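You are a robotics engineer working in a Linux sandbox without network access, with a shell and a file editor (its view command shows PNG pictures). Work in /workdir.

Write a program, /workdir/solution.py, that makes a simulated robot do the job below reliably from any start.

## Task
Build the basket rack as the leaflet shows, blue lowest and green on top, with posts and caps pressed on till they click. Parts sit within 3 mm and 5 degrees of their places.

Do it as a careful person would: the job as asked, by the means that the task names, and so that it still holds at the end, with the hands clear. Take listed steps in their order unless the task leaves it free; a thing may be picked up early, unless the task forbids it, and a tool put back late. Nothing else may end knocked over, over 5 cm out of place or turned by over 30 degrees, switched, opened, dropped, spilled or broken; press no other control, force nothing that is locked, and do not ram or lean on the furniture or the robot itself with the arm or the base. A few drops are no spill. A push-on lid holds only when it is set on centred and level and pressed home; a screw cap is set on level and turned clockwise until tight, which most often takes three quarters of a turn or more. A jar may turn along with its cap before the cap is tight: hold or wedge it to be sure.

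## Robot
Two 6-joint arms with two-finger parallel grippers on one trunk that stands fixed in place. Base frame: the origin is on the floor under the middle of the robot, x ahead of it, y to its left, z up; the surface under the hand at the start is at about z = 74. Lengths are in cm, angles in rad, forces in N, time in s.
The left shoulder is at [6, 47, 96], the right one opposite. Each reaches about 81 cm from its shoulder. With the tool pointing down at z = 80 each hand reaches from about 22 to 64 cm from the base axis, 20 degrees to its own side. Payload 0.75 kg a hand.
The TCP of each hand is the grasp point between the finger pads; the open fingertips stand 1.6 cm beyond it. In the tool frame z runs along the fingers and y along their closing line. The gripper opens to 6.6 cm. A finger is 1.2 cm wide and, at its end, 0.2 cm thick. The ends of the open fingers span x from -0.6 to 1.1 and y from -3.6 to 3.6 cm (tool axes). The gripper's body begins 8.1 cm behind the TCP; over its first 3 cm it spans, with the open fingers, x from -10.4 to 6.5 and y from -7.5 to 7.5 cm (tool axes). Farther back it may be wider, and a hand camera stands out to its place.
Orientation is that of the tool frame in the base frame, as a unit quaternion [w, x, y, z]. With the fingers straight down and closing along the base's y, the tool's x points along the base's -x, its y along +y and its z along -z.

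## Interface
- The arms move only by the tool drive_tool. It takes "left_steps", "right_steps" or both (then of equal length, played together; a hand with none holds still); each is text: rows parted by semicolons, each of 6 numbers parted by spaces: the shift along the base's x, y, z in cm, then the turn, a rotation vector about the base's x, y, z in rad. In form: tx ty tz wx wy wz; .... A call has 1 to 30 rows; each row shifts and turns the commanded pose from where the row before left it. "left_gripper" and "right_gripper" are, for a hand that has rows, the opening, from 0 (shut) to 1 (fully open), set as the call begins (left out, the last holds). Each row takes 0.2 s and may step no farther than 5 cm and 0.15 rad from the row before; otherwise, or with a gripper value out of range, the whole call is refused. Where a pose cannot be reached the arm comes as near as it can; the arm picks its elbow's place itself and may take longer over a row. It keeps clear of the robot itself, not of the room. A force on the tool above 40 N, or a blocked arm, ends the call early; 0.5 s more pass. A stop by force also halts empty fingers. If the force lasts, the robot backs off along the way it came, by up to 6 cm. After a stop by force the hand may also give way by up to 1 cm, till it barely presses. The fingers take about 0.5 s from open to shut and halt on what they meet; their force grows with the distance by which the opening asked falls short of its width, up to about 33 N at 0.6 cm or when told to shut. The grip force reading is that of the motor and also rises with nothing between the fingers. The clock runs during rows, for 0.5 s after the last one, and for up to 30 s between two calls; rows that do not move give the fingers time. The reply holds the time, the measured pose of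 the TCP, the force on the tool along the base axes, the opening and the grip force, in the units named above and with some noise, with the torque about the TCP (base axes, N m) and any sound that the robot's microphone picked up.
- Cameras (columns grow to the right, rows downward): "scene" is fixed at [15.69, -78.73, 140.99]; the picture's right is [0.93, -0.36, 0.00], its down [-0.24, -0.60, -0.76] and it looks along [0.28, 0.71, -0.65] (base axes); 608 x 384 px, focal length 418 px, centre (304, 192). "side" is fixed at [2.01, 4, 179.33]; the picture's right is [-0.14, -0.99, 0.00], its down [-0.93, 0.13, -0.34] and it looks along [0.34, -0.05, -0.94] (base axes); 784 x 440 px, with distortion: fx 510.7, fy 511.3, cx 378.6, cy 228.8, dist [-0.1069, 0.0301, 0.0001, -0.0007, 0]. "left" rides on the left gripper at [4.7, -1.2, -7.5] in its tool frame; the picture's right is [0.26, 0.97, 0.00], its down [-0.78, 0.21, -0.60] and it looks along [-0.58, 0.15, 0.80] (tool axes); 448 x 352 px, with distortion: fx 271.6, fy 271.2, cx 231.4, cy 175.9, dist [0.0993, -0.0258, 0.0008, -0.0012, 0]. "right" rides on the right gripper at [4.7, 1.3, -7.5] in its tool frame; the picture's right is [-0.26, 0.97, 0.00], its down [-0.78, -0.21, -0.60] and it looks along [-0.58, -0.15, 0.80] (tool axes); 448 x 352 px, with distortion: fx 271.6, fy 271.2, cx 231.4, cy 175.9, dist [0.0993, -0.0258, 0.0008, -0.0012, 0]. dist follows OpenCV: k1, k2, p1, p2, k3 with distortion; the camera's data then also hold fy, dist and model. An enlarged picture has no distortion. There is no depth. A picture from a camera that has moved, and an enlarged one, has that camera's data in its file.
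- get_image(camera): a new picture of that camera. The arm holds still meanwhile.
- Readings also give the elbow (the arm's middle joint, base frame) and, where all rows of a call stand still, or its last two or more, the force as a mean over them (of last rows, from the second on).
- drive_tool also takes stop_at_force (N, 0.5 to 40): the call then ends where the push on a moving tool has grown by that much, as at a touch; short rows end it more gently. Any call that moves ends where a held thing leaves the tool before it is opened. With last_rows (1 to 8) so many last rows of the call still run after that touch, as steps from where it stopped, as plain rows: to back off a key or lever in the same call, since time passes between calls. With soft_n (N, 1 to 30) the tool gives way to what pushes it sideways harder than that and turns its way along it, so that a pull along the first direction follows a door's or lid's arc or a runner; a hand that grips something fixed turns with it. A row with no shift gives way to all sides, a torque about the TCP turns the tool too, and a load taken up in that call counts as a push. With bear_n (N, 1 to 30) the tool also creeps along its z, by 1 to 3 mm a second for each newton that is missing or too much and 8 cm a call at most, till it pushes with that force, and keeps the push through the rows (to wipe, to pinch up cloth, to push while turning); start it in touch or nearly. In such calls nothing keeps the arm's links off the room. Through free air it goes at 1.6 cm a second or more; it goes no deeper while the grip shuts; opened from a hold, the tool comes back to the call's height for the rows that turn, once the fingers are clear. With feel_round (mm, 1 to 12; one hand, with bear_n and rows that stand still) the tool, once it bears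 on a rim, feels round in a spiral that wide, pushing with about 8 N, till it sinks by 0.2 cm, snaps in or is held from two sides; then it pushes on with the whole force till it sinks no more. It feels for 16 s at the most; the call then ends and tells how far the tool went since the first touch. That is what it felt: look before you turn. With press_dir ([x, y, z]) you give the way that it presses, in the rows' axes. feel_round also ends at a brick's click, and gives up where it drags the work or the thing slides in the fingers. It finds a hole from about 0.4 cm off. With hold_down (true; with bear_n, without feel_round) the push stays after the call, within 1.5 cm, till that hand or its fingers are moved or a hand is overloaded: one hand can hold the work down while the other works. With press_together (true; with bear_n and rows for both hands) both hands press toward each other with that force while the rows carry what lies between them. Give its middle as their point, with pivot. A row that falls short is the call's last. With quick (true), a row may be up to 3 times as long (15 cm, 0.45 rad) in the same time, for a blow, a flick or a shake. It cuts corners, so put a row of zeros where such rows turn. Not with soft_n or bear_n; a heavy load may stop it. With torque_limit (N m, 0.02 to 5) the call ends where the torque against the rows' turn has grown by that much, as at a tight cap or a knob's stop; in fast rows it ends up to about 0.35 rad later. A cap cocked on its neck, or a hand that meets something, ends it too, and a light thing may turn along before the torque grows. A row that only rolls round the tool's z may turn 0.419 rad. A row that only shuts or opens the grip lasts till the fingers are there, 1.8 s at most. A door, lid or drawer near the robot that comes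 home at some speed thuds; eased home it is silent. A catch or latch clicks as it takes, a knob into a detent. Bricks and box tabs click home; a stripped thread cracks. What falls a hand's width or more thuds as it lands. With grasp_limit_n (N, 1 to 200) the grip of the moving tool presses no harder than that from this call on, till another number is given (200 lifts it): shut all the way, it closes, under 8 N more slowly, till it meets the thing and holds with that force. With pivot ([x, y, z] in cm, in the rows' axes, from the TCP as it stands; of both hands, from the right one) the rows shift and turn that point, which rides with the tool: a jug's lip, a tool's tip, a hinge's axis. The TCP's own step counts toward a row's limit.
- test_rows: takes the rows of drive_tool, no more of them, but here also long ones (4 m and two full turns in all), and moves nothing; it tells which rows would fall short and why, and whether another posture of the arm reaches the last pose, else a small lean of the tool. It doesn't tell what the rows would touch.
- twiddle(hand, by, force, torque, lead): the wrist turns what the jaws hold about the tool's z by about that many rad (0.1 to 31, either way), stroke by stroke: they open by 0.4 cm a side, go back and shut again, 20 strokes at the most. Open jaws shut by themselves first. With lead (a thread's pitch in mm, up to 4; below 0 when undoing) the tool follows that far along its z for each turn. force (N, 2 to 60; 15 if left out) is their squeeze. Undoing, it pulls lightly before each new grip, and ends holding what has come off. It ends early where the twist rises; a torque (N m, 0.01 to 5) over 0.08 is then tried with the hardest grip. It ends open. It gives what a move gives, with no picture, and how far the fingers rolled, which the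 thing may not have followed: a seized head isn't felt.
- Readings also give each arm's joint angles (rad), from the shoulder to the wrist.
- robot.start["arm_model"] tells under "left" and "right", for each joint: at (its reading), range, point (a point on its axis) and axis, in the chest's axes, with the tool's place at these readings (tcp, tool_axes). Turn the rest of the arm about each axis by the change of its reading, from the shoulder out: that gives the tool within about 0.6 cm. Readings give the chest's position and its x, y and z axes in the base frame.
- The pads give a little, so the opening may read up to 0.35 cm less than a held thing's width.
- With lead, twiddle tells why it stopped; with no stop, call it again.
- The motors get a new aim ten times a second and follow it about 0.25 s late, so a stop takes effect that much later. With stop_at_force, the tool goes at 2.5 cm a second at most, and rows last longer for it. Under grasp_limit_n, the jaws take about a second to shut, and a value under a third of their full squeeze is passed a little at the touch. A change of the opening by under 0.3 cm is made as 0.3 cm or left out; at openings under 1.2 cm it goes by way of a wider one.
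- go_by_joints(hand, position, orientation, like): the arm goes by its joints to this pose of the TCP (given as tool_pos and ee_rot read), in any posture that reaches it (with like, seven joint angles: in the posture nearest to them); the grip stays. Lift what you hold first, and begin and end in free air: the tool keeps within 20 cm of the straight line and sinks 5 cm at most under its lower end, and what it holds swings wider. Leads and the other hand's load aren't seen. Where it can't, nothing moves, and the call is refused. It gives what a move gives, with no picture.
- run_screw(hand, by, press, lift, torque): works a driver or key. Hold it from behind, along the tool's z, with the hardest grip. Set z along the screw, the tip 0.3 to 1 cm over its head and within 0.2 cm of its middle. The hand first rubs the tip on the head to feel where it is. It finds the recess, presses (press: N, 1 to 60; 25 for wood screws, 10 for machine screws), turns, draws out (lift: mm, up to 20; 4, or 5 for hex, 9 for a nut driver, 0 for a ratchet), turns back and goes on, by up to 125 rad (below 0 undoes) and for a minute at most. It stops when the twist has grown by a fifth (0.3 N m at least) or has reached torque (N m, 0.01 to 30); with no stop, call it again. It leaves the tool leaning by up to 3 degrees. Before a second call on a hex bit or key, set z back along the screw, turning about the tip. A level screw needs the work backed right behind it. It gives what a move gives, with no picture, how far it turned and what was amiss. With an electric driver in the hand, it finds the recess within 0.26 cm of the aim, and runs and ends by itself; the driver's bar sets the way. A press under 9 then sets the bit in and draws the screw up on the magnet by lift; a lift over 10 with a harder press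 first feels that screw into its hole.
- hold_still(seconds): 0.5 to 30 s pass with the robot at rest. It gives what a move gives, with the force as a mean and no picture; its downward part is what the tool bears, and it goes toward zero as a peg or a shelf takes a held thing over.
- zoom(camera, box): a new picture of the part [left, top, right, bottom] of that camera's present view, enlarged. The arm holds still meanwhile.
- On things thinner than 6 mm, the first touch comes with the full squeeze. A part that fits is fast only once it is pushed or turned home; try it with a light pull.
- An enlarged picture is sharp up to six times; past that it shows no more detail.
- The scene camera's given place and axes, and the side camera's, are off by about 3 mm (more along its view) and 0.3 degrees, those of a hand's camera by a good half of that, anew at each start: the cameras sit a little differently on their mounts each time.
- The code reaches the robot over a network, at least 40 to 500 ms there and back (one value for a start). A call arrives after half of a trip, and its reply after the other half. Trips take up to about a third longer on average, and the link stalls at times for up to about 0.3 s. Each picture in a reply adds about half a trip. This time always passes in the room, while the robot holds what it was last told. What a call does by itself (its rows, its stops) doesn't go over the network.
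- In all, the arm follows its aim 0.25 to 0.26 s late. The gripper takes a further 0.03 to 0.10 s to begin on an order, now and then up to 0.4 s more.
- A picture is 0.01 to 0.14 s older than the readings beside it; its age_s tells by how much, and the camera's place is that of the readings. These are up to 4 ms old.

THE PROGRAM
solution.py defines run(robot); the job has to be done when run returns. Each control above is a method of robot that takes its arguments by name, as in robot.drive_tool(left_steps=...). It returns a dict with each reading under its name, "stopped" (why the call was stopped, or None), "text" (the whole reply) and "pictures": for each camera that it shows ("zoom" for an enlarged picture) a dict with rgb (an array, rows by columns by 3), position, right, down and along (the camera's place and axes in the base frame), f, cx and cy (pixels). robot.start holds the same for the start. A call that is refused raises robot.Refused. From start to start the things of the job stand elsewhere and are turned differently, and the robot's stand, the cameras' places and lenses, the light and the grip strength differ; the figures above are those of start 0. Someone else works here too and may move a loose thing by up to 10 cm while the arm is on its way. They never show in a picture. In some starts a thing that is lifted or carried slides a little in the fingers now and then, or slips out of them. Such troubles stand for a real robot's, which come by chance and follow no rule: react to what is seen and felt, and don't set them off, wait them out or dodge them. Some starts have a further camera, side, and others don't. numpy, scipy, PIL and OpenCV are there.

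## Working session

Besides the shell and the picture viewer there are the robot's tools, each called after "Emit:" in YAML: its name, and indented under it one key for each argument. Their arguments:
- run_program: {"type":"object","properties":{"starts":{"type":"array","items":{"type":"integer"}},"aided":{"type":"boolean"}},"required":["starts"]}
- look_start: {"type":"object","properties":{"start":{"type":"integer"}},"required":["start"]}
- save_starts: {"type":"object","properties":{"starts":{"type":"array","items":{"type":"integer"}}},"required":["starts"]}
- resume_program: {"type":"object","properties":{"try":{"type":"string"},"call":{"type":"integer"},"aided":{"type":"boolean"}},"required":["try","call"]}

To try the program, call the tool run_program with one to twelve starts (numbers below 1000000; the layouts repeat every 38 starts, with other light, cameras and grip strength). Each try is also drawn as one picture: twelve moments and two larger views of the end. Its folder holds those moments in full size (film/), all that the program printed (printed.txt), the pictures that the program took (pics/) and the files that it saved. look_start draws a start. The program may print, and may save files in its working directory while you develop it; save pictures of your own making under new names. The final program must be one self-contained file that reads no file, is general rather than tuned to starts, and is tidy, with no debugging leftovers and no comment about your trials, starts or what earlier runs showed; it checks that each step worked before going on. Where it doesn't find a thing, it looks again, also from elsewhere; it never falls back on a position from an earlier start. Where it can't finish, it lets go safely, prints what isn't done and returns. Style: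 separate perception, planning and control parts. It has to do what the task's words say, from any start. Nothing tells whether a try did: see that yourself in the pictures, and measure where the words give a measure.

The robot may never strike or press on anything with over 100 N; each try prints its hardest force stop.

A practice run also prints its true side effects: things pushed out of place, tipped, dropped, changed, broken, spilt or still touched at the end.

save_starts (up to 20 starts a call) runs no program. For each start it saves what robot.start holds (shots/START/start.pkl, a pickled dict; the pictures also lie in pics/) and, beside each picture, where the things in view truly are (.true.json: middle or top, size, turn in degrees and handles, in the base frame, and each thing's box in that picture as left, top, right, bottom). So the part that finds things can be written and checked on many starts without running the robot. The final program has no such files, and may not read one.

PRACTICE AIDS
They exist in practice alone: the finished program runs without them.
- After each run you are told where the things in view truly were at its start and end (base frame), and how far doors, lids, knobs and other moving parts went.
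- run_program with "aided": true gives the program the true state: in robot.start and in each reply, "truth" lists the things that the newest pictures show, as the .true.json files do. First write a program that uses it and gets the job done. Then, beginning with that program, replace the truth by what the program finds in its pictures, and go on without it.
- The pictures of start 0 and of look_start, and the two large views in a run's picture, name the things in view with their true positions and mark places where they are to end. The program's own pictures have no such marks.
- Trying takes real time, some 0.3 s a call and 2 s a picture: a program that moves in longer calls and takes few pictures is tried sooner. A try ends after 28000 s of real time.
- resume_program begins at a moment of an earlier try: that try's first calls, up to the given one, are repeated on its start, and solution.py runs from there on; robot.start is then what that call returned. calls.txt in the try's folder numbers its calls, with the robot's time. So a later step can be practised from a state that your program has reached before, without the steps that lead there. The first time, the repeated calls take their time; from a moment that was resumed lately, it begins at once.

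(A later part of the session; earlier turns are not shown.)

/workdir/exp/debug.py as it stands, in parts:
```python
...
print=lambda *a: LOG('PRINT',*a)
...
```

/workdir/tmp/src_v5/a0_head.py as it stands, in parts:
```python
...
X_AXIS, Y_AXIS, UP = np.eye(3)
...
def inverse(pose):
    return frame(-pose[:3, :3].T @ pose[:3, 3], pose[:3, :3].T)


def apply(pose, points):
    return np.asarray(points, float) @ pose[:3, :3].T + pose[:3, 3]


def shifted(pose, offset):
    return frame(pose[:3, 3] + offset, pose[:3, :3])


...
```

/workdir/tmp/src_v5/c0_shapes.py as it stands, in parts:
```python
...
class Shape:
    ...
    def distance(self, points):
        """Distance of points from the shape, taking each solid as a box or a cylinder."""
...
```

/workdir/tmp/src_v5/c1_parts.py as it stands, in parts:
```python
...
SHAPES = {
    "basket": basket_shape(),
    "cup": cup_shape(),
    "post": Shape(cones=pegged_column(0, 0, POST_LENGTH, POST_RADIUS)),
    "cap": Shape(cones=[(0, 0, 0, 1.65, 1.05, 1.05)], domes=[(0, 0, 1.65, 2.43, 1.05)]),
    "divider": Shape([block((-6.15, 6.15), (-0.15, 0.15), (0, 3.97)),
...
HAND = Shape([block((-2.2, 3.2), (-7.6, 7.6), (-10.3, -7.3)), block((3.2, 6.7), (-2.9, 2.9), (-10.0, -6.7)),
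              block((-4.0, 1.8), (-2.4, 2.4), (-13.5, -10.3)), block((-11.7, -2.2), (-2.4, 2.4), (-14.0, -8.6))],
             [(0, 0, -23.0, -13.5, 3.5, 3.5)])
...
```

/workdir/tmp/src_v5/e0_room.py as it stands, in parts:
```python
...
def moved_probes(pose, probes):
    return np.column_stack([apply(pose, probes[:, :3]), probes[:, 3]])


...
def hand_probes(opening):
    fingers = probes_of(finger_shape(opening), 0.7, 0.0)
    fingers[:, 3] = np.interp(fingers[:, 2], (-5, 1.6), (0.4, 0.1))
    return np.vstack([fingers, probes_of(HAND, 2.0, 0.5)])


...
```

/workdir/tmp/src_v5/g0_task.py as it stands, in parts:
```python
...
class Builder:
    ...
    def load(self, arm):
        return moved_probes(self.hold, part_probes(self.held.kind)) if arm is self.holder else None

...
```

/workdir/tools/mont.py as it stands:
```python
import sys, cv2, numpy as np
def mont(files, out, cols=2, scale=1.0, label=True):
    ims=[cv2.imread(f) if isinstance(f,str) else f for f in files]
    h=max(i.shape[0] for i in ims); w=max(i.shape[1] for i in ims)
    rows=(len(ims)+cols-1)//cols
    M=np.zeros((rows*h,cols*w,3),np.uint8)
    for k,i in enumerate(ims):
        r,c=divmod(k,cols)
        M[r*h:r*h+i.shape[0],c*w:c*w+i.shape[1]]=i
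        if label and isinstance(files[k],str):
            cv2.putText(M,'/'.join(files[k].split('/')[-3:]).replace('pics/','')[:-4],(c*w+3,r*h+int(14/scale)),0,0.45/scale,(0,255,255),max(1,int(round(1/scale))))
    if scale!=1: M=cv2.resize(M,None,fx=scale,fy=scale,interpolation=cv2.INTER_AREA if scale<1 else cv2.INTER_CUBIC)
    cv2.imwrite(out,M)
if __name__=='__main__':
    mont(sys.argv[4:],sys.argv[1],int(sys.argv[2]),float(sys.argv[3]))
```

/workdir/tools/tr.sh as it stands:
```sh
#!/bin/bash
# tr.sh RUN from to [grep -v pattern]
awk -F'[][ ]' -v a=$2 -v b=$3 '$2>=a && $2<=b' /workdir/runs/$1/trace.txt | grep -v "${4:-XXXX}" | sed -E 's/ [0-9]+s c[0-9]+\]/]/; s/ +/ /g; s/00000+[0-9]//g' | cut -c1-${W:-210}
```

```bash
cd /workdir && W=260 tools/tr.sh 018_start47 205 410 "watch\|nudge\|fit_held\|seated_tool\|REPLY\|grip\|strays\|views_of"; echo; W=220 tools/tr.sh 018_start48 300 395 "watch\|fit_held\|seated_tool\|REPLY\|grip\|strays\|views_of\|F[12][0-9] "; ls runs/018_start47/fit02*
```

```text
[213] lower -0.12
[214] lower 0.08
[218] press clicks 2
[220] mount
[220] pick T[2.4 left w2.1 sk0.0 <post(38.5,17.2,75.0) 0.6 p[37. 18. 76.] z[ 0.2 -0.1 -1. ] q[-0.8 0.5 2. 0.1 0.4 -0.4] o3.9> -> <0 0.8 p[31. 10. 84.] z[-0. -1. -0.2] q[-0.6 0.6 2.2 -2.1 1.2 -0.3] o3.9>]
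[225] check_on post(38.5,17.2,75.0)
[233] seat_held <0 0.8 p[31. 10. 84.] z[-0. -1. -0.2] q[-0.6 0.6 2.2 -2.1 1.2 -0.3] o3.9> [9.4 6.4 4.5]
[245] lower 0.07
[247] lower 0.66
[257] press clicks 1
[267] press clicks 1
[267] SETBACK in seat_held the post hasn't clicked home
[267] PRINT Setback: the post hasn't clicked home
[267] free_hands
[273] set_down <post(31.4,9.5,89.2) 0.6 p[37. 18. 76.] z[ 0.2 -0.1 -1. ] q[-0.8 0.5 2. 0.1 0.4 -0.4] o3.9>
[276] lower 0.10
[281] check_on post(38.7,17.1,75.0)
[281] take_stock
[291] refit divider(25.3,16.5,76.0) [0.66 189]
[291] mount
[291] pick T[3.5 left w2.1 sk0.0 <post(38.7,17.1,75.0) 0.6 p[37. 18. 76.] z[ 0.2 -0.1 -1. ] q[-0.8 0.5 2. 0.2 0.4 -0.4] o3.9> -> <0 1.0 p[31. 10. 84.] z[-0. -1. -0.2] q[-0.6 0.6 2.2 -2.1 1.2 -0.3] o3.9>]
[295] check_on post(38.7,17.1,75.0)
[303] seat_held <0 1.0 p[31. 10. 84.] z[-0. -1. -0.2] q[-0.6 0.6 2.2 -2.1 1.2 -0.3] o3.9> [9.4 6.4 4.5]
[320] lower 0.11
[322] lower 0.79
[332] press clicks 1
[340] PRINT Setback: the left arm was stopped: stopped in row 2 (left hand): the force on the tool passed its limit at 45 N (the readings are from after the stop); the commanded pose is now the measured one
[340] free_hands
[346] set_down <post(31.6,9.5,89.2) 0.6 p[37. 18. 76.] z[ 0.2 -0.1 -1. ] q[-0.8 0.5 2. 0.2 0.4 -0.4] o3.9>
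[349] lower 0.12
[354] check_on post(38.6,17.3,75.0)
[354] take_stock
[364] refit divider(25.3,16.5,76.0) [0.65 189]
[364] mount
[364] set_aside post(38.7,17.3,75.0)
[364] pick T[1.2 left w2.1 sk0.0 <post(38.7,17.3,75.0) 0.3 p[39. 17. 76.] z[ 0. -0. -1.] q[-0.7 0.6 1.7 0. 0.8 -0.2] o3.9> -> <1 0.1 p[40. 18. 76.] z[ 0. -0. -1.] q[-0.7 0.6 1.7 0. 0.8 -0.7] o3.9>]
[368] check_on post(38.7,17.3,75.0)
[376] set_down <1 0.1 p[40. 18. 76.] z[ 0. -0. -1.] q[-0.7 0.6 1.7 0. 0.8 -0.7] o3.9>
[377] PRINT INJECT drop post(39.3,17.4,82.4)
[380] SETBACK in set_down injected
[380] PRINT Setback: injected
[380] free_hands
[385] take_stock
[395] mount
[395] pick T[2.2 left w2.1 sk0.0 <post(39.2,17.6,75.0) 1.3 p[38. 18. 76.] z[ 0.4 -0.2 -0.9] q[-0.9 0.5 2.1 1.2 0.3 -1.7] o3.9> -> <0 0.3 p[31. 10. 84.] z[-0. -0.9 -0.5] q[-0.6 0.4 2.2 -1.9 0.9 -0.5] o3.9>]
[399] check_on post(39.2,17.6,75.0)
[409] seat_held <0 0.3 p[31. 10. 84.] z[-0. -0.9 -0.5] q[-0.6 0.4 2.2 -1.9 0.9 -0.5] o3.9> [9.4 6.4 4.5]

[301] mount
[301] pick T[2.9 right w2.1 sk0.0 <post(30.4,-39.1,75.0) 1.1 p[ 30. -38. 76.] z[-0. -0.5 -0.9] q[ 0.6 0.4 2.3 -0.5 0.8 2.7] o3.9> -> <0 1.6 p[30. -9. 83.] z[-0.4 0.8 -0.5] q[0.6 0.6 1.9 1.3 1.1 0.7] o3.9>]
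[305] check_on post(30.4,-38.9,75.0)
[311] nudge [-0.7 -1.2 -0.5 -3.7 3.2 -1.5] F0 [2. 1. 3.]
[312] nudge [-0.4 0.3 -1.2 2.5 0.9 5.2] F0 [3. 2. 3.]
[314] seat_held <0 1.6 p[30. -9. 83.] z[-0.4 0.8 -0.5] q[0.6 0.6 1.9 1.3 1.1 0.7] o3.9> [ 9.4 -6.4 4.5]
[320] nudge [-0.3 -0.3 -1.4 -0.5 1.2 0.3] F0 [-5. -4. 3.]
[324] nudge [-0.1 1.6 -1.3 0.4 -0.5 -4.1] F0 [-3. -3. 2.]
[325] nudge [-0.4 0.8 -0.3 5.7 4.6 0.4] F0 [-2. -0. 1.]
[326] nudge [ 0.7 -0.1 0.7 -2.1 -4. -1.8] F0 [-2. -1. 3.]
[327] nudge [-0.9 -0.4 0.3 3.7 3.1 -3.1] F0 [2. 2. 3.]
[327] lower 0.03
[328] nudge [ 0. -0.1 4.1 4.3 3.1 -5.2] F0 [-7. -4. 13.]
[329] nudge [ 0.9 0.5 4.1 2.2 1.8 -4.1] F0 [-8. -5. 13.]
[329] lower 0.41
[330] nudge [-0.7 -0.4 0.2 -5.5 3.1 1.8] F6 [ 1. 1. 16.]
[339] nudge [-0.3 0.2 1. 4.3 3.5 -0.4] F0 [3. 2. 8.]
[339] press clicks 1
[340] nudge [-0.1 0.2 1.3 3.4 0.1 -2.1] F6 [ 5. 3. 15.]
[349] nudge [ 0.1 0.5 1.1 4. 3.7 -4. ] F0 [ 5. 3. 10.]
[349] press clicks 1
[349] SETBACK in seat_held the post hasn't clicked home
[349] PRINT Setback: the post hasn't clicked home
[349] free_hands
[354] set_down <post(29.7,-8.3,83.0) 1.1 p[ 30. -38. 76.] z[-0. -0.5 -0.9] q[ 0.6 0.4 2.3 -0.5 0.8 2.7] o3.9>
[357] nudge [-1.2 -1.1 -0.9 -2.5 3.6 0.2] F0 [-4. -3. 3.]
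[357] lower -0.08
[361] check_on post(30.4,-39.2,75.0)
[361] take_stock
[371] mount
[371] set_aside post(30.4,-39.2,75.0)
[371] pick T[1.4 right w2.1 sk0.0 <post(30.4,-39.2,75.0) 0.4 p[ 30. -39. 76.] z[-0. -0.2 -1. ] q[ 0.5 0.3 2.4 -0.4 0.6 2.4] o3.9> -> <0 0.4 p[ 34. -37. 76.] z[ 0.1 -0.2 -1. ] q[ 0.5 0.4 2.3 -0.5 0.5 2. ] o3.9>]
[374] check_on post(30.4,-39.3,75.0)
[380] nudge [-1.2 -2.3 -0.9 -5.7 1.2 -2.3] F0 [-2. -1. 3.]
[381] nudge [-0.9 0.3 -1.6 -3.2 1.5 -1.1] F0 [-5. -3. 2.]
[383] set_down <0 0.4 p[ 34. -37. 76.] z[ 0.1 -0.2 -1. ] q[ 0.5 0.4 2.3 -0.5 0.5 2. ] o3.9>
[390] nudge [-2.5 -1. -1.4 -4.5 10.8 -7.8] F0 [-5. -3. 4.]
[390] lower -0.14
[394] check_on post(34.4,-37.0,75.0)
[394] pick T[2.5 right w2.1 sk0.0 <post(34.4,-37.0,75.0) 2.4 p[ 34. -36. 76.] z[ 0.3 -0.6 -0.8] q[ 0.8 0.5 2.3 -0.9 0.9 2.7] o3.9> -> <0 0.2 p[30. -9. 84.] z[-0.7 0.4 -0.6] q[0.7 0.7 1.5 0.8 1.4 0.9] o3.9>]
runs/018_start47/fit0202.jpg
runs/018_start47/fit0210.jpg
runs/018_start47/fit0210.pkl
runs/018_start47/fit0238.jpg
runs/018_start47/fit0243.jpg
runs/018_start47/fit0243.pkl
runs/018_start47/fit0291.jpg
```

```bash
cd /workdir && cat > tmp/h1.py <<'E'
exec(open('/workdir/tools/lib.py').read())
for name,dz in (('018_start47/fit0243',1.63-0.6),('018_start48/fit0318',None)):
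    try: d=pickle.load(open(f'/workdir/runs/{name}.pkl','rb'))
    except Exception as e: print(e); continue
    T=d['tool']; k,c,P=d['scene'][d['body']]
    print(name,'tool',T[:3,3],'x',T[:3,0],'z',T[:3,2],'post bottom',P[:3,3])
    T=shifted(T,(78.5-P[2,3])*UP)
    for i,b in enumerate(HAND.blocks): p=apply(T,b.reshape(-1,3)); print('  block',i,'lowest',p[p[:,2].argmin()])
    pr=moved_probes(T,hand_probes(2.1))
    for j,(k,c,Q) in enumerate(d['scene']):
        g=SHAPES[k].distance(apply(inverse(Q),pr[:,:3])).min()
        if g<3 and j!=d['body']: print('  ',k,Q[:3,3],g)
E
ls runs/018_start48/fit03* runs/018_start47/pics | grep -v json | grep "03[12]\|^24[0-9]"; python tmp/h1.py
```

```text
runs/018_start48/fit0319.jpg
runs/018_start48/fit0323.jpg
032_zoom.png
1031_zoom.png
1032_zoom.png
018_start47/fit0243 tool [31.258 10.433 85.662] x [-0.028 -0.239  0.971] z [-0.009 -0.971 -0.24 ] post bottom [31.282  9.355 80.111]
  block 0 lowest [23.786 18.161 83.472]
  block 1 lowest [28.325 16.215 88.689]
  block 2 lowest [29.06  21.426 82.577]
  block 3 lowest [29.265 21.619 74.697]
   cap [31.271 24.54  74.   ] 0.9555048324031825
[Errno 2] No such file or directory: '/workdir/runs/018_start48/fit0318.pkl'
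```

```bash
cd /workdir && sed -n 1,75p src/c0_shapes.py; python tools/mont.py tmp/a.png 1 1.0 runs/018_start48/fit0319.jpg runs/018_start48/fit0323.jpg; W=170 tools/tr.sh 018_start48 314 339 "watch"
```

```text
# =============================================================================
# Shapes
# =============================================================================

BLOCK_EDGES = np.array([(i, i | bit) for bit in (1, 2, 4) for i in range(8) if not i & bit])
BLOCK_FACES = [[i for i in range(8) if bool(i & bit) == side]
               for bit in (1, 2, 4) for side in (False, True)]


def block(xs, ys, zs):
    """The eight corners of a box."""
    return np.array(list(itertools.product(xs, ys, zs)), float)


def taper(near, far):
    """The eight corners of a solid between two rectangles, each given as (xs, ys, z)."""
    return np.array([(end[0][i], end[1][j], end[2])
                     for i in (0, 1) for j in (0, 1) for end in (near, far)], float)


class Shape:
    """A union of convex solids.

    blocks: six-sided solids by their corners; cones: (x, y, z0, z1, r0, r1)
    about an upright axis; domes: (x, y, z0, z1, r), half an ellipsoid.
    """

    def __init__(self, blocks=(), cones=(), domes=()):
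        self.blocks = np.array(blocks, float).reshape(-1, 8, 3)
        self.cones = np.array(cones, float).reshape(-1, 6)
        self.domes = np.array(domes, float).reshape(-1, 5)
        faces = self.blocks[:, BLOCK_FACES]
        normals = unit(np.cross(faces[:, :, 3] - faces[:, :, 0], faces[:, :, 2] - faces[:, :, 1]))
        outward = faces.mean(2) - self.blocks.mean(1)[:, None]
        self.normals = normals * np.sign((normals * outward).sum(-1, keepdims=True))
        self.offsets = (self.normals * faces.mean(2)).sum(-1)
        # Round solids as (x, y, z0, z1, a, b, c) with radius^2 = a z^2 + 2 b z + c.
        rounds, boxes = [], list(self.blocks)
        for x, y, z0, z1, r0, r1 in self.cones:
            slope, r = (r1 - r0) / (z1 - z0), max(r0, r1)
            base = r0 - slope * z0
            rounds.append((x, y, z0, z1, slope ** 2, slope * base, base ** 2))
            boxes.append(block((x - r, x + r), (y - r, y + r), (z0, z1)))
        for x, y, z0, z1, r in self.domes:
            k = (r / (z1 - z0)) ** 2
            rounds.append((x, y, z0, z1, -k, k * z0, r * r - k * z0 * z0))
            boxes.append(block((x - r, x + r), (y - r, y + r), (z0, z1)))
        self.rounds = np.array(rounds, float).reshape(-1, 7)
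        self.lows, self.highs = np.min(boxes, axis=1), np.max(boxes, axis=1)
        self.corners = block(*zip(self.lows.min(0), self.highs.max(0)))
        self.middle = self.corners.mean(0)
        self.radius = norm(self.corners[0] - self.middle)
        self._creases = {}
        ring = np.array([turn_z(angle)[:3, 0] for angle in np.arange(12) * math.pi / 6])
        vertices = [self.blocks.reshape(-1, 3)]
        for x, y, z0, z1, r0, r1 in self.cones:
            vertices += [(x, y, z0) + r0 * ring, (x, y, z1) + r1 * ring]
        for x, y, z0, z1, r in self.domes:
            vertices += [(x, y, z0 + 0.7 * (z1 - z0)) + 0.71 * r * ring, [(x, y, z1)]]
        self.vertices = np.vstack(vertices)

    def creases(self, spacing):
        """Points along the sharp edges, and the edges' directions there."""
        level = round(2 * math.log2(spacing))
        if level not in self._creases:
            spacing = 2 ** (level / 2)
            points, tangents = [], []
            for start, end in self.blocks[:, BLOCK_EDGES].reshape(-1, 2, 3):
                count = max(1, round(norm(end - start) / spacing))
                points.append(start + np.outer((np.arange(count) + 0.5) / count, end - start))
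                tangents.append(np.tile(unit(end - start), (count, 1)))
            rings = {(x, y, z, r) for x, y, z0, z1, r0, r1 in self.cones
                     for z, r in ((z0, r0), (z1, r1))}
[314] seat_held <0 1.6 p[30. -9. 83.] z[-0.4 0.8 -0.5] q[0.6 0.6 1.9 1.3 1.1 0.7] o3.9> [ 9.4 -6.4 4.5]
[319] fit_held [0.94 0.97] right:0.92/86 side:1.00/28 slid [ 0.1 -1.2 0.1 -2. 2.5 -4. ] rack [ 0.2 -0.4 0.4 11.7]
[319] seated_tool err mm/mrad [-0.6 -1. 24.1 -6.8 6.3 -0.1]
[320] nudge [-0.3 -0.3 -1.4 -0.5 1.2 0.3] F0 [-5. -4. 3.]
[323] fit_held [0.96 0.98] right:0.95/84 side:1.00/28 slid [-0. -0. 0. 0.2 -1.1 0.4] rack [ 0. 0. -0.1 -0.1]
[323] seated_tool err mm/mrad [ 0.5 -0.8 14.6 -2.6 1.4 -0.9]
[324] nudge [-0.1 1.6 -1.3 0.4 -0.5 -4.1] F0 [-3. -3. 2.]
[325] nudge [-0.4 0.8 -0.3 5.7 4.6 0.4] F0 [-2. -0. 1.]
[326] nudge [ 0.7 -0.1 0.7 -2.1 -4. -1.8] F0 [-2. -1. 3.]
[327] nudge [-0.9 -0.4 0.3 3.7 3.1 -3.1] F0 [2. 2. 3.]
[327] lower 0.03
[328] nudge [ 0. -0.1 4.1 4.3 3.1 -5.2] F0 [-7. -4. 13.]
[329] nudge [ 0.9 0.5 4.1 2.2 1.8 -4.1] F0 [-8. -5. 13.]
[329] lower 0.41
[330] nudge [-0.7 -0.4 0.2 -5.5 3.1 1.8] F6 [ 1. 1. 16.]
[331] nudge [ 0.1 -0. 0.4 -7.8 2.4 -6.9] F10 [ 3. 3. 18.]
[332] nudge [-0.3 -0.4 1.1 -5.3 0.8 -4.2] F14 [ 1. 2. 21.]
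[333] nudge [-0.6 -0.7 1.2 -3.8 1. -2.3] F18 [ 0. 2. 25.]
[334] nudge [-0.7 -0.8 1.1 -3. 1. -1.4] F22 [-1. 1. 29.]
[335] nudge [-0.7 -0.9 1. -2. -0.1 -0.6] F26 [-0. 1. 34.]
[336] nudge [-0.9 -1.3 1. -1.8 -2.3 2.1] F27 [-1. 2. 34.]
[337] nudge [-1. -1.3 1. -1.3 -1. 2.2] F28 [-0. 2. 36.]
[338] nudge [-1.1 -1.3 1.1 -0.2 -2.5 3.4] F28 [ 2. 1. 37.]
[339] nudge [-0.3 0.2 1. 4.3 3.5 -0.4] F0 [3. 2. 8.]
[339] press clicks 1
```

View /workdir/tmp/a.png

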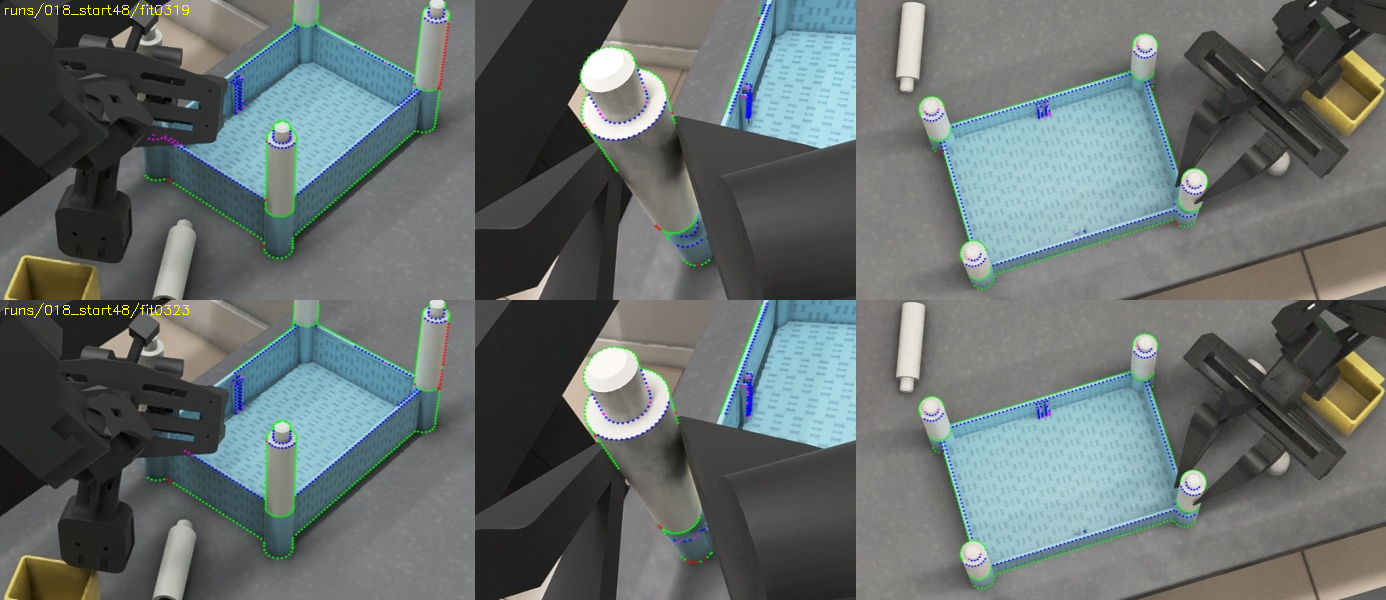

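```bash
cd /workdir && W=170 tools/tr.sh 018_start40 817 857 "watch\|REPLY\|strays\|views_of"; echo; W=200 tools/tr.sh 018_start12 925 980 "watch\|strays\|views_of\|nudge"
```

```text
[817] refit cap(25.8,-0.8,98.6) [0.38 24]
[817] refit cap(17.3,30.7,75.2) [0.21 58]
[817] PRINT Not found: white cap
[817] mount
[817] pick T[0.3 right w2.1 sk0.0 <cap(30.6,-25.3,75.2) 0.0 p[ 31. -25. 76.] z[-0.2 -0.2 -1. ] q[ 0.7 0.5 2. -0. 0.9 -0. ] o3.9> -> <0 0.1 p[ 25. -7. 104.] z[ 0.2 -0.1 -1
[822] check_on cap(30.7,-25.3,75.2)
[828] nudge [ 1.2 0.2 -0.1 1.4 -1.3 1.5] F0 [2. 2. 3.]
[829] grip 1.99
[830] seat_held <0 0.1 p[ 25. -7. 104.] z[ 0.2 -0.1 -1. ] q[ 1.2 0.3 1.2 -0.2 1.6 -1.4] o3.9> [-9.4 6.4 27.5]
[837] fit_held [0.82 0.89] scene:0.87/23 right:0.75/61 left:0.89/27 side:0.85/20 slid [-0.3 -1.6 -0.4 -2.4 2.1 -0.9] rack [ 0.3 0.4 0.6 -1.1]
[837] seated_tool err mm/mrad [-1.1 1. 27.1 -3.5 0.1 -1.1]
[839] nudge [-0.2 0.1 6.9 21.5 -8.7 2.9] F0 [ 3. 11. 12.]
[840] nudge [-0. -2.6 6.7 12.1 -5.5 -3.7] F0 [-1. -2. 12.]
[841] nudge [-0. 0.1 6.5 10.6 -5.1 -4.3] F0 [ -3. -10. 11.]
[842] nudge [ 0.1 1.1 5. 11.2 -4.9 0.3] F0 [-1. -1. 23.]
[846] fit_held [0.81 0.90] scene:0.83/23 right:0.74/61 left:0.92/24 side:0.89/18 slid [ 0.3 0. -0.9 2.8 7.8 0.7] rack [-0. 0.3 -0. -1.1]
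[846] seated_tool err mm/mrad [ -0.3 -0.3 21.9 9. -12.4 1. ]
[847] nudge [ 0.5 0.5 1.5 4.6 -8.2 2. ] F0 [-1. -1. 24.]
[848] nudge [ 0.5 -0.1 1.8 2. -7.1 2.6] F0 [-1. -1. 23.]
[849] nudge [ 0.7 -0.2 1.6 3.8 -1.7 1. ] F0 [ 1. 2. 28.]
[850] nudge [ 0.6 -0.2 1.5 4.1 -1.9 -1.8] F0 [ 3. 5. 30.]
[854] fit_held [0.82 0.91] scene:0.82/17 right:0.74/62 left:0.95/22 side:0.94/17 slid [ 1.3 -0. -4.1 3.6 -7.2 0.9] rack [-0.2 -0.8 -0.2 2.2]
[854] seated_tool err mm/mrad [ 0.2 -0.6 22.1 9.1 3.1 -1.2]
[855] nudge [ 0.9 1.1 4.3 8.4 -10.9 2.1] F0 [ 2. 8. 35.]
[856] SETBACK in nudge the right arm was stopped: stopped in row 2 (right hand): the force on the tool passed its limit at 40 N (the readings are from after the stop); th
[856] PRINT Setback: the right arm was stopped: stopped in row 2 (right hand): the force on the tool passed its limit at 40 N (the readings are from after the stop); the 
[856] free_hands

[926] fit_held [0.82 0.87] scene:1.00/8 right:0.55/22 left:0.92/50 slid [ 1.3 0.1 -1.9 -1.5 9. -1.1] rack [-0.3 -0.8 0.2 -0.5]
[926] seated_tool err mm/mrad [ -0.5 -0.2 22.9 -13.9 4.4 6.2]
[935] lower 0.76
[940] fit_held [0.92 0.93] scene:1.00/7 right:0.90/30 left:0.92/60 slid [ 6. -0.4 -10. 4. -33.4 3.5] rack [ 0.1 0. 2.3 -1.5]
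[940] seated_tool err mm/mrad [ 0.2 0.1 22.8 44.9 -20.2 -5.9]
[948] fit_held [0.92 0.91] scene:1.00/10 right:0.84/31 left:0.94/66 slid [ 0.8 0.1 -2.4 3.7 -8.2 3.2] rack [-0.2 -0.2 -0.3 -0.4]
[948] seated_tool err mm/mrad [ 0.2 0.9 22.9 3.8 -13.9 2.6]
[950] REPLY None ['heard: thud, thud']
[956] fit_held [0.27 0.92] right:0.03/35 left:0.03/76 slid [-2.1 -0.9 0.4 0.2 4.2 0.7] rack [-0.2 -0.5 -0.1 0.5]
[961] fit_held [0.30 0.92] scene:0.00/16 right:0.03/35 left:0.03/79 slid [-1.9 -0.8 0.1 0.9 0.7 1.2] rack [ 0.1 -0.2 -0. 0.4]
[966] fit_held [0.28 0.92] scene:0.00/16 right:0.03/37 left:0.00/80 slid [-2. -0.8 0.1 2. -0.1 2.2] rack [ 0.2 -0.3 0. -0.3]
[966] SETBACK in seat_held the cap doesn't show in the fingers
[966] PRINT Setback: the cap doesn't show in the fingers
[966] free_hands
[971] set_down <cap(42.0,8.9,105.7) 0.0 p[40. 26. 76.] z[-0.4 0.5 -0.8] q[-0.6 0.9 1.3 0.2 1.6 0.2] o3.9>
[972] REPLY None ['heard: pop, thud']
[973] REPLY stopped in row 5 (left hand): the force on the tool passed its limit at 54 N (the readings are from after the stop); the commanded pose is now the measured one ['stops so far: 1, the harde
[973] SETBACK in set_down the left arm was stopped: stopped in row 5 (left hand): the force on the tool passed its limit at 54 N (the readings are from after the stop); the commanded pose is now the m
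[973] PRINT Setback: the left arm was stopped: stopped in row 5 (left hand): the force on the tool passed its limit at 54 N (the readings are from after the stop); the commanded pose is now the measur
[973] free_hands
[974] REPLY None ['stops so far: 1, the hardest at 54 N']
[975] REPLY None ['stops so far: 1, the hardest at 54 N']
[976] REPLY None ['stops so far: 1, the hardest at 54 N']
[977] REPLY None ['stops so far: 1, the hardest at 54 N']
[977] set_down <cap(38.3,28.3,79.4) 0.0 p[40. 26. 76.] z[-0.4 0.5 -0.8] q[-0.6 0.9 1.3 0.2 1.6 0.2] o3.9>
[978] REPLY None ['stops so far: 1, the hardest at 54 N']
[979] REPLY stopped in row 6 (left hand): the force on the tool passed its limit at 47 N (the readings are from after the stop); the commanded pose is now the measured one ['stops so far: 2, the harde
[979] SETBACK in set_down the left arm was stopped: stopped in row 6 (left hand): the force on the tool passed its limit at 47 N (the readings are from after the stop); the commanded pose is now the m
[979] PRINT Setback: the left arm was stopped: stopped in row 6 (left hand): the force on the tool passed its limit at 47 N (the readings are from after the stop); the commanded pose is now the measur
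[979] free_hands
[980] REPLY None ['stops so far: 2, the hardest at 54 N']
```

```bash
cd /workdir && W=200 tools/tr.sh 018_start47 1048 1092 "watch\|nudge"; echo; W=170 tools/tr.sh 018_start41 795 864 "watch\|strays\|views_of"
```

```text
[1051] fit_seated [0.96 0.91] scene:0.96/77 right:0.94/79 left:0.98/98 side:0.97/78 slid [ -0.5 0.3 0.4 -28.5 -2.2 1.6] rack [-0.5 -0.2 -0. 0. ]
[1051] mount
[1051] pick T[1.8 right w0.2 sk0.0 <cup(21.1,-21.9,76.5) 1.6 p[ 21. -19. 78.] z[-0.3 -0. -1. ] q[1. 0.4 2.1 0.3 0.9 0.6] o2.05> -> <0 0.2 p[ 37. -14. 101.] z[ 0.3 -0. -1. ] q[ 0.9 0.2 1.5 -0.2 1.3 -2.
[1052] REPLY None ['stops so far: 1, the hardest at 45 N']
[1053] REPLY None ['stops so far: 1, the hardest at 45 N']
[1056] refit cup(21.1,-21.9,76.5) [0.37 283]
[1056] SETBACK in check_on the cup isn't where it was
[1056] PRINT Setback: the cup isn't where it was
[1056] free_hands
[1057] REPLY None ['stops so far: 1, the hardest at 45 N']
[1058] REPLY None ['stops so far: 1, the hardest at 45 N']
[1059] REPLY None ['stops so far: 1, the hardest at 45 N']
[1060] REPLY None ['stops so far: 1, the hardest at 45 N']
[1060] take_stock
[1060] views_of [37.57 -0.18 99.87] 1.00
[1061] REPLY None ['stops so far: 1, the hardest at 45 N']
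[1064] views_of [ 21.13 -21.89 76.48] 1.00
[1065] REPLY None ['stops so far: 1, the hardest at 45 N']
[1068] refit cup(21.1,-21.9,76.5) [0.53 204]
[1068] strays []
[1068] mount
[1068] pick T[2.8 right w0.2 sk0.0 <cup(21.1,-21.9,76.5) 1.6 p[ 21. -19. 78.] z[-0.3 -0. -1. ] q[1. 0.4 2.1 0.3 0.9 0.6] o2.05> -> <0 0.2 p[ 37. -14. 101.] z[ 0.3 -0. -1. ] q[ 0.9 0.2 1.5 -0.2 1.3 -2.
[1069] REPLY None ['stops so far: 1, the hardest at 45 N']
[1072] refit cup(21.1,-21.9,76.5) [0.38 294]
[1072] SETBACK in check_on the cup isn't where it was
[1072] PRINT Setback: the cup isn't where it was
[1072] free_hands
[1073] REPLY None ['stops so far: 1, the hardest at 45 N']
[1074] REPLY None ['stops so far: 1, the hardest at 45 N']
[1075] REPLY None ['stops so far: 1, the hardest at 45 N']
[1076] REPLY None ['stops so far: 1, the hardest at 45 N']
[1076] take_stock
[1076] views_of [37.52 -0.23 99.92] 1.00
[1077] REPLY None ['stops so far: 1, the hardest at 45 N']
[1080] views_of [ 21.13 -21.89 76.48] 1.00
[1081] REPLY None ['stops so far: 1, the hardest at 45 N']
[1084] refit cup(21.1,-21.8,76.5) [0.57 205]
[1084] strays []
[1084] mount
[1084] pick T[2.8 right w0.2 sk0.0 <cup(21.1,-21.8,76.5) 2.4 p[ 21. -19. 79.] z[-0.5 -0.1 -0.9] q[ 0.9 0.5 2. 0.4 1.1 -2.7] o2.05> -> <0 0.2 p[ 37. -14. 102.] z[ 0.5 -0. -0.9] q[ 1. 0.1 1.6 -0.5 1.1 1
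[1085] REPLY None ['stops so far: 1, the hardest at 45 N']
[1086] REPLY None ['stops so far: 1, the hardest at 45 N']
[1089] refit cup(21.2,-21.9,76.5) [0.65 309]
[1089] check_on cup(21.2,-21.9,76.5)

[799] fit_held [0.89 0.94] scene:1.00/57 right:0.97/72 left:0.79/135 side:0.92/73 slid [ 0. -0. 1.4 -6.1 -7.5 -0.1] rack [-0. 0.2 -0.5 -0.1]
[799] seated_tool err mm/mrad [-0.6 6.9 21.8 -9.3 2.6 0.4]
[803] fit_held [0.87 0.94] scene:1.00/57 right:0.93/72 left:0.78/135 side:0.88/73 slid [ 0. -0. -0. -1.2 -0.4 0.6] rack [-0. 0.1 0.1 0.1]
[803] seated_tool err mm/mrad [ -0.7 7. 21.5 -10. 3.4 -0.3]
[805] nudge [-0.3 0.1 0.3 1. 1.1 -1. ] F0 [-6. 7. -4.]
[809] fit_held [0.83 0.94] scene:0.94/62 right:0.90/79 left:0.72/134 side:0.86/78 slid [ 0. -0.1 -0. -1.9 -0.5 -0.8] rack [ 0.1 -0. 0.1 -0.3]
[809] seated_tool err mm/mrad [ 0.2 -0.1 18.9 -1.8 -0.2 0.1]
[810] nudge [-0.6 0.3 -2.5 0.9 1.2 0. ] F0 [ 1. -1. 3.]
[811] nudge [-0.8 0.6 -3.5 1.1 1.3 -0.1] F0 [ 1. -1. 3.]
[811] lower -0.26
[815] fit_held [0.86 0.94] scene:1.00/60 right:0.96/67 left:0.76/135 side:0.85/73 slid [ 0. -0. 0. 0.2 0.2 1.5] rack [ 0. -0.3 -0.2 -0.1]
[815] seated_tool err mm/mrad [-0.3 0.4 5. 0.4 0.1 -1.7]
[816] nudge [-0.6 0.2 -2.3 0.4 0.6 -2.2] F0 [ 1. -1. 4.]
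[816] lower -0.23
[817] nudge [-0.6 0.2 -1.8 2.5 2.6 -2.2] F0 [-6. 6. -1.]
[818] nudge [-0.1 0.1 -1.6 6. 3.4 1.6] F0 [-4. 5. -1.]
[818] lower 0.09
[819] grip 2.09
[820] inspect cup(36.1,13.0,99.2) [-11.4 0. 22.7]
[824] fit_seated [0.89 0.94] scene:0.98/100 right:0.96/79 left:0.74/103 side:0.90/94 slid [ 0.7 0.7 0.2 -29.4 -4.1 -2.6] rack [-0.3 -1.7 0.3 0.3]
[824] inspect divider(36.2,1.4,99.4) [ 0. 0. 23.4]
[828] fit_seated [0.76 0.97] scene:0.72/40 right:0.74/38 left:0.81/27 side:0.78/45 slid [ 2. -1.4 0.4 50. 8. 35.1] rack [ 0.2 0.3 -0.1 -2.2]
[833] fit_seated [0.83 0.91] scene:0.86/36 right:0.95/44 left:0.51/39 side:0.98/44 slid [ 2.1 0.4 -2.3 -27.8 -3.9 1.3] rack [ 0.1 -0.2 0.2 -0. ]
[838] fit_seated [0.85 0.95] scene:0.86/37 right:0.92/37 left:0.67/42 side:0.97/39 slid [ 0.8 0.2 -2.3 -39.2 -2.9 2. ] rack [ 0. -0. 0.1 -0.2]
[838] SETBACK in inspect the divider doesn't sit in its seat
[838] PRINT Setback: the divider doesn't sit in its seat
[838] free_hands
[842] take_stock
[851] refit divider(36.6,1.5,99.2) [0.69 93]
[851] mount
[851] pick T[0.9 left w0.3 sk0.0 <divider(36.6,1.5,99.2) 0.3 p[ 36. 2. 100.] z[ 0.5 -0. -0.9] q[-1.1 0.5 1.2 0.5 1.3 1.9] o2.1> -> <0 0.4 p[ 36. 1. 100.] z[ 0.5 0. -0.9] 
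[855] refit divider(36.5,1.6,99.2) [0.67 168]
[855] check_on divider(36.5,1.6,99.2)
[861] nudge [ 0.7 -0. 0.3 1.6 -2.4 0.6] F0 [ 0. -2. 3.]
[862] grip 0.18
[863] seat_held <0 0.4 p[ 36. 1. 100.] z[ 0.5 0. -0.9] q[-1.2 0.5 1.1 0.5 1.3 1.9] o2.1> [ 0. 0. 23.4]
[864] PRINT INJECT drop divider(36.2,1.4,106.5)
```

```bash
cd /workdir && python tools/mont.py tmp/a.png 1 0.9 runs/018_start47/fit1056.jpg runs/018_start41/fit0833.jpg runs/018_start41/fit0838.jpg; grep "fit_seated\|inspect\|press" runs/018_start41/trace.txt | sed -E 's/ +/ /g' | cut -c1-200 | sed -n '18,60p' | grep -v press | tail -22
```

```text
[703 812s c49] inspect divider(36.4,1.5,99.4) [ 0. 0. 23.4]
[707 812s c49] fit_seated [0.80 0.98] scene:0.75/83 right:0.93/112 left:0.58/65 side:0.92/37 slid [ 0.8 -0.2 0.1 -4.2 12. 2.6] rack [-0.6 -0.5 0.6 -0.2]
[765 867s c56] inspect cup(36.4,-9.9,99.3) [11.4 0. 22.7]
[769 867s c57] fit_seated [0.86 0.94] scene:0.93/86 right:0.75/110 left:0.94/82 slid [ -0.1 0.5 -0.4 63.3 -19.3 0.2] rack [-1. -0.2 0.1 -0.1]
[820 912s c62] inspect cup(36.1,13.0,99.2) [-11.4 0. 22.7]
[824 912s c63] fit_seated [0.89 0.94] scene:0.98/100 right:0.96/79 left:0.74/103 side:0.90/94 slid [ 0.7 0.7 0.2 -29.4 -4.1 -2.6] rack [-0.3 -1.7 0.3 0.3]
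[824 912s c63] inspect divider(36.2,1.4,99.4) [ 0. 0. 23.4]
[828 912s c63] fit_seated [0.76 0.97] scene:0.72/40 right:0.74/38 left:0.81/27 side:0.78/45 slid [ 2. -1.4 0.4 50. 8. 35.1] rack [ 0.2 0.3 -0.1 -2.2]
[833 916s c64] fit_seated [0.83 0.91] scene:0.86/36 right:0.95/44 left:0.51/39 side:0.98/44 slid [ 2.1 0.4 -2.3 -27.8 -3.9 1.3] rack [ 0.1 -0.2 0.2 -0. ]
[838 918s c65] fit_seated [0.85 0.95] scene:0.86/37 right:0.92/37 left:0.67/42 side:0.97/39 slid [ 0.8 0.2 -2.3 -39.2 -2.9 2. ] rack [ 0. -0. 0.1 -0.2]
[838 918s c65] SETBACK in inspect the divider doesn't sit in its seat
[922 989s c70] inspect divider(35.7,2.3,99.4) [ 0. 0. 23.4]
[926 989s c70] fit_seated [0.97 0.94] scene:0.98/65 right:0.96/76 left:0.97/90 side:0.98/52 slid [ 0.5 0.2 0.4 4.8 -2.6 0.4] rack [-0.1 -1.3 -0.3 0.4]
[926 989s c70] inspect cup(35.8,-9.3,99.2) [11.4 0. 22.7]
[930 989s c71] fit_seated [0.94 0.97] scene:0.95/86 right:0.99/130 left:1.00/19 side:0.88/147 slid [-0.1 -0.2 0.1 37.6 -5. -2. ] rack [ 0.1 -0. 0.2 0.2]
[930 989s c71] inspect cup(35.6,13.6,99.3) [-11.4 0. 22.7]
[934 989s c72] fit_seated [0.98 0.94] scene:0.99/147 right:0.95/41 left:0.98/42 slid [ 0.3 0.2 0.4 -33.7 3.8 0.2] rack [ 0. -0.3 -0.1 0.2]
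[934 989s c72] inspect divider(35.7,2.1,99.5) [ 0. 0. 23.4]
[938 989s c72] fit_seated [0.96 0.95] scene:0.93/69 right:0.97/75 left:0.97/89 side:1.00/52 slid [ 0.7 0.3 0.4 5. -2.6 0. ] rack [ 0. 0.3 -0.2 -0.4]
```

View /workdir/tmp/a.png

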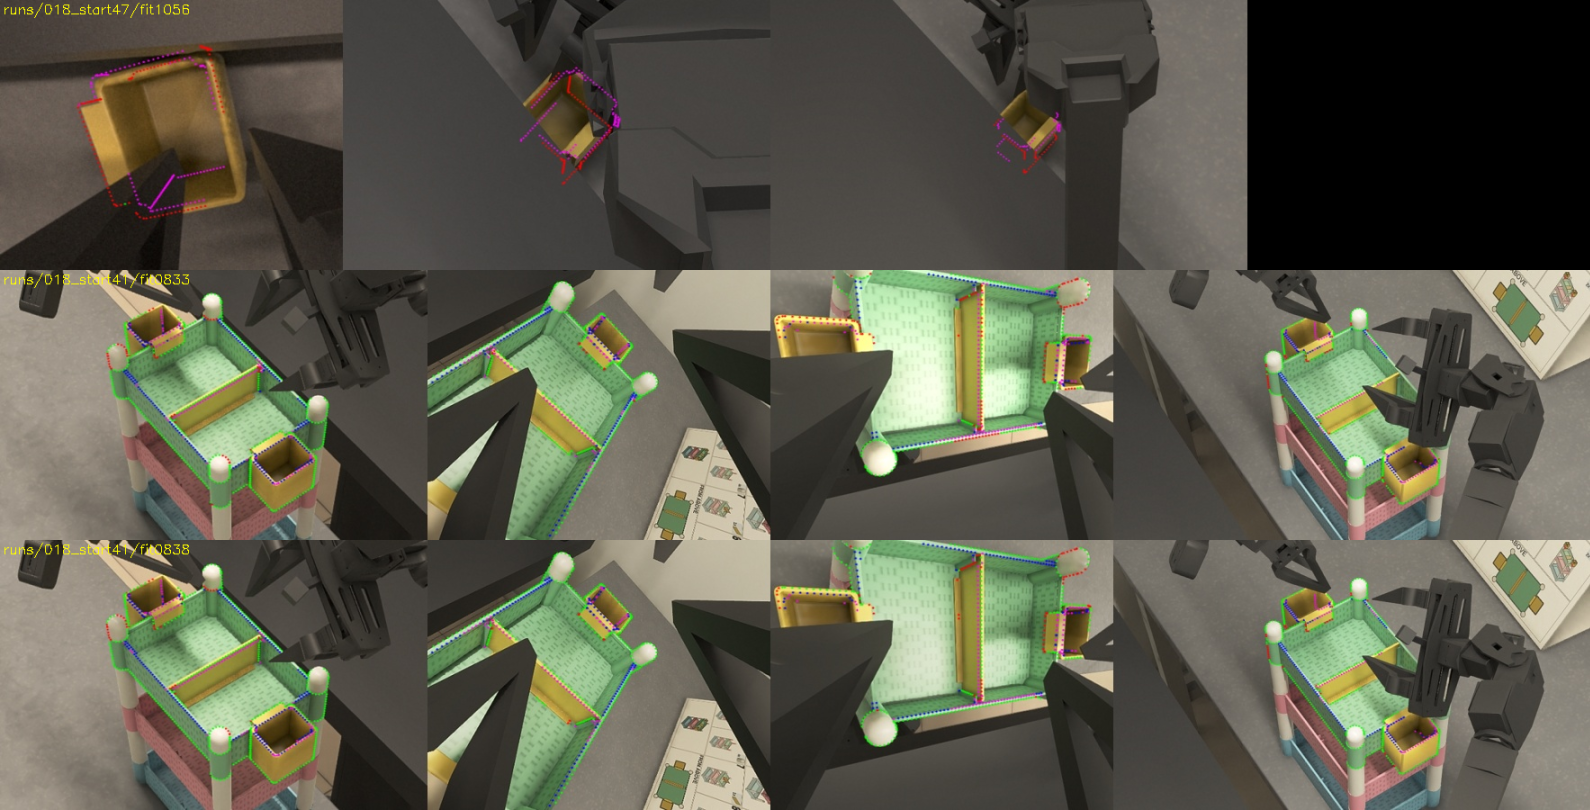

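```bash
cd /workdir && cat tools/refit.py; python - <<'E'
import pickle
for n in ('0707','0833','0926'):
    d=pickle.load(open(f'runs/018_start41/fit{n}.pkl','rb'))
    print(n,[(t['name'][-7:],t['centre'],t['yaw'],t.get('tilt'),t.get('size')) for t in d['truth'] if 'divider' in t['name'] or ('basket' in t['name'] and t['centre'][2]>95)])
E
ls runs/018_start41/pics | grep "^83[0-3].*png\|^92[3-6].*png"; python tools/mont.py tmp/a.png 2 1.6 runs/018_start41/pics/832_zoom.png runs/018_start41/pics/925_zoom.png runs/018_start41/pics/831_zoom.png runs/018_start41/pics/924_zoom.png
```

```text
# replays saved fits.  load(path) -> views, body, rack, scene, firm, tool
exec(open('/workdir/tools/lib.py').read())
def load(p):
    d=pickle.load(open(p,'rb')); views=[]
    for x in d['views']:
        v=View.__new__(View); v.__dict__.update(x); v.rgb=cv2.imdecode(x['png'],1); v.screens=[(Shape(*s),P) for s,P in x['screens']]; v.placement=Placement.fixed(v.pose); views.append(v)
    scene=[Body(*x) for x in d['scene']]; body=scene[d['body']]; body.raised=bool(d['firm']); rack=Rack(d['rack'])
    for k,s in d['seats']: rack.add(scene[k],s)
    return views,body,rack,scene,d['firm'],d['tool']
def crop(v,S,c,cm=4,size=300):
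    px,dep=v.project(c); r=int(cm*v.focal/dep*3); im=draw(v,S,3); x,y=(px*3).astype(int)+1500
    return cv2.resize(cv2.copyMakeBorder(im,1500,1500,1500,1500,0)[y-r:y+r,x-r:x+r],(size,size),interpolation=cv2.INTER_AREA)
def nominal(p):
    views,body,rack,scene,firm,tool=load(p); before=body.pose
    body.placement=held_placements(body,tool)[0] if firm else Placement.near(body.pose,[.3]*3+[.03]*3,frame(body.middle)); rack.loosen()
    V=slackened(views,firm); S=adjust(V,[body,*rack.top_tier()],scene,(12,6,3,2))
    print(p,body.kind,' '.join('%s:%.2f/%d'%(s.view.name,*support([s],body)) for s in S if s.body is body),(difference(body.pose,before)*[10,10,10,1e3,1e3,1e3]).round(1))
    return V,S,body,firm
if __name__=='__main__':
    ims=[]
    for p in sys.argv[1:]:
        V,S,body,firm=nominal(p)
        ims+=[crop(v,S,body.middle,body.shape.radius*1.6) for v in V if v.name==firm or len(sys.argv)<4]
    while len(ims)%4: ims.append(ims[0]*0)
    cv2.imwrite('/workdir/tmp/a.png',np.vstack([np.hstack(ims[k:k+4]) for k in range(0,len(ims),4)]))
0707 [(' basket', [35.9, 1.4, 99.9], 90.0, 0, [21.0, 15.0, 5.7]), ('divider', [36.0, 1.4, 99.4], -180.0, 0, [12.3, 1.6, 4.0])]
0833 [(' basket', [35.9, 1.4, 99.9], 90.0, 0, [21.0, 15.0, 5.7]), ('divider', [36.0, 1.4, 99.4], -180.0, 0, [12.3, 1.6, 4.0])]
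0926 [(' basket', [35.3, 2.1, 99.9], 91.0, 0, [21.0, 15.0, 5.7]), ('divider', [35.4, 2.1, 99.4], -179.0, 0, [12.3, 1.6, 4.0])]
830_zoom.png
831_zoom.png[ WARN:0@0.007] global loadsave.cpp:275 findDecoder imread_('runs/018_start41/pics/832_zoom.png'): can't open/read file: check file path/integrity
[ WARN:0@0.007] global loadsave.cpp:275 findDecoder imread_('runs/018_start41/pics/925_zoom.png'): can't open/read file: check file path/integrity
[ WARN:0@0.017] global loadsave.cpp:275 findDecoder imread_('runs/018_start41/pics/924_zoom.png'): can't open/read file: check file path/integrity
Traceback (most recent call last):
  File "/workdir/tools/mont.py", line 15, in <module>
    mont(sys.argv[4:],sys.argv[1],int(sys.argv[2]),float(sys.argv[3]))
    ~~~~^^^^^^^^^^^^^^^^^^^^^^^^^^^^^^^^^^^^^^^^^^^^^^^^^^^^^^^^^^^^^^
  File "/workdir/tools/mont.py", line 4, in mont
    h=max(i.shape[0] for i in ims); w=max(i.shape[1] for i in ims)
  File "/workdir/tools/mont.py", line 4, in <genexpr>
    h=max(i.shape[0] for i in ims); w=max(i.shape[1] for i in ims)
          ^^^^^^^
AttributeError: 'NoneType' object has no attribute 'shape'
```

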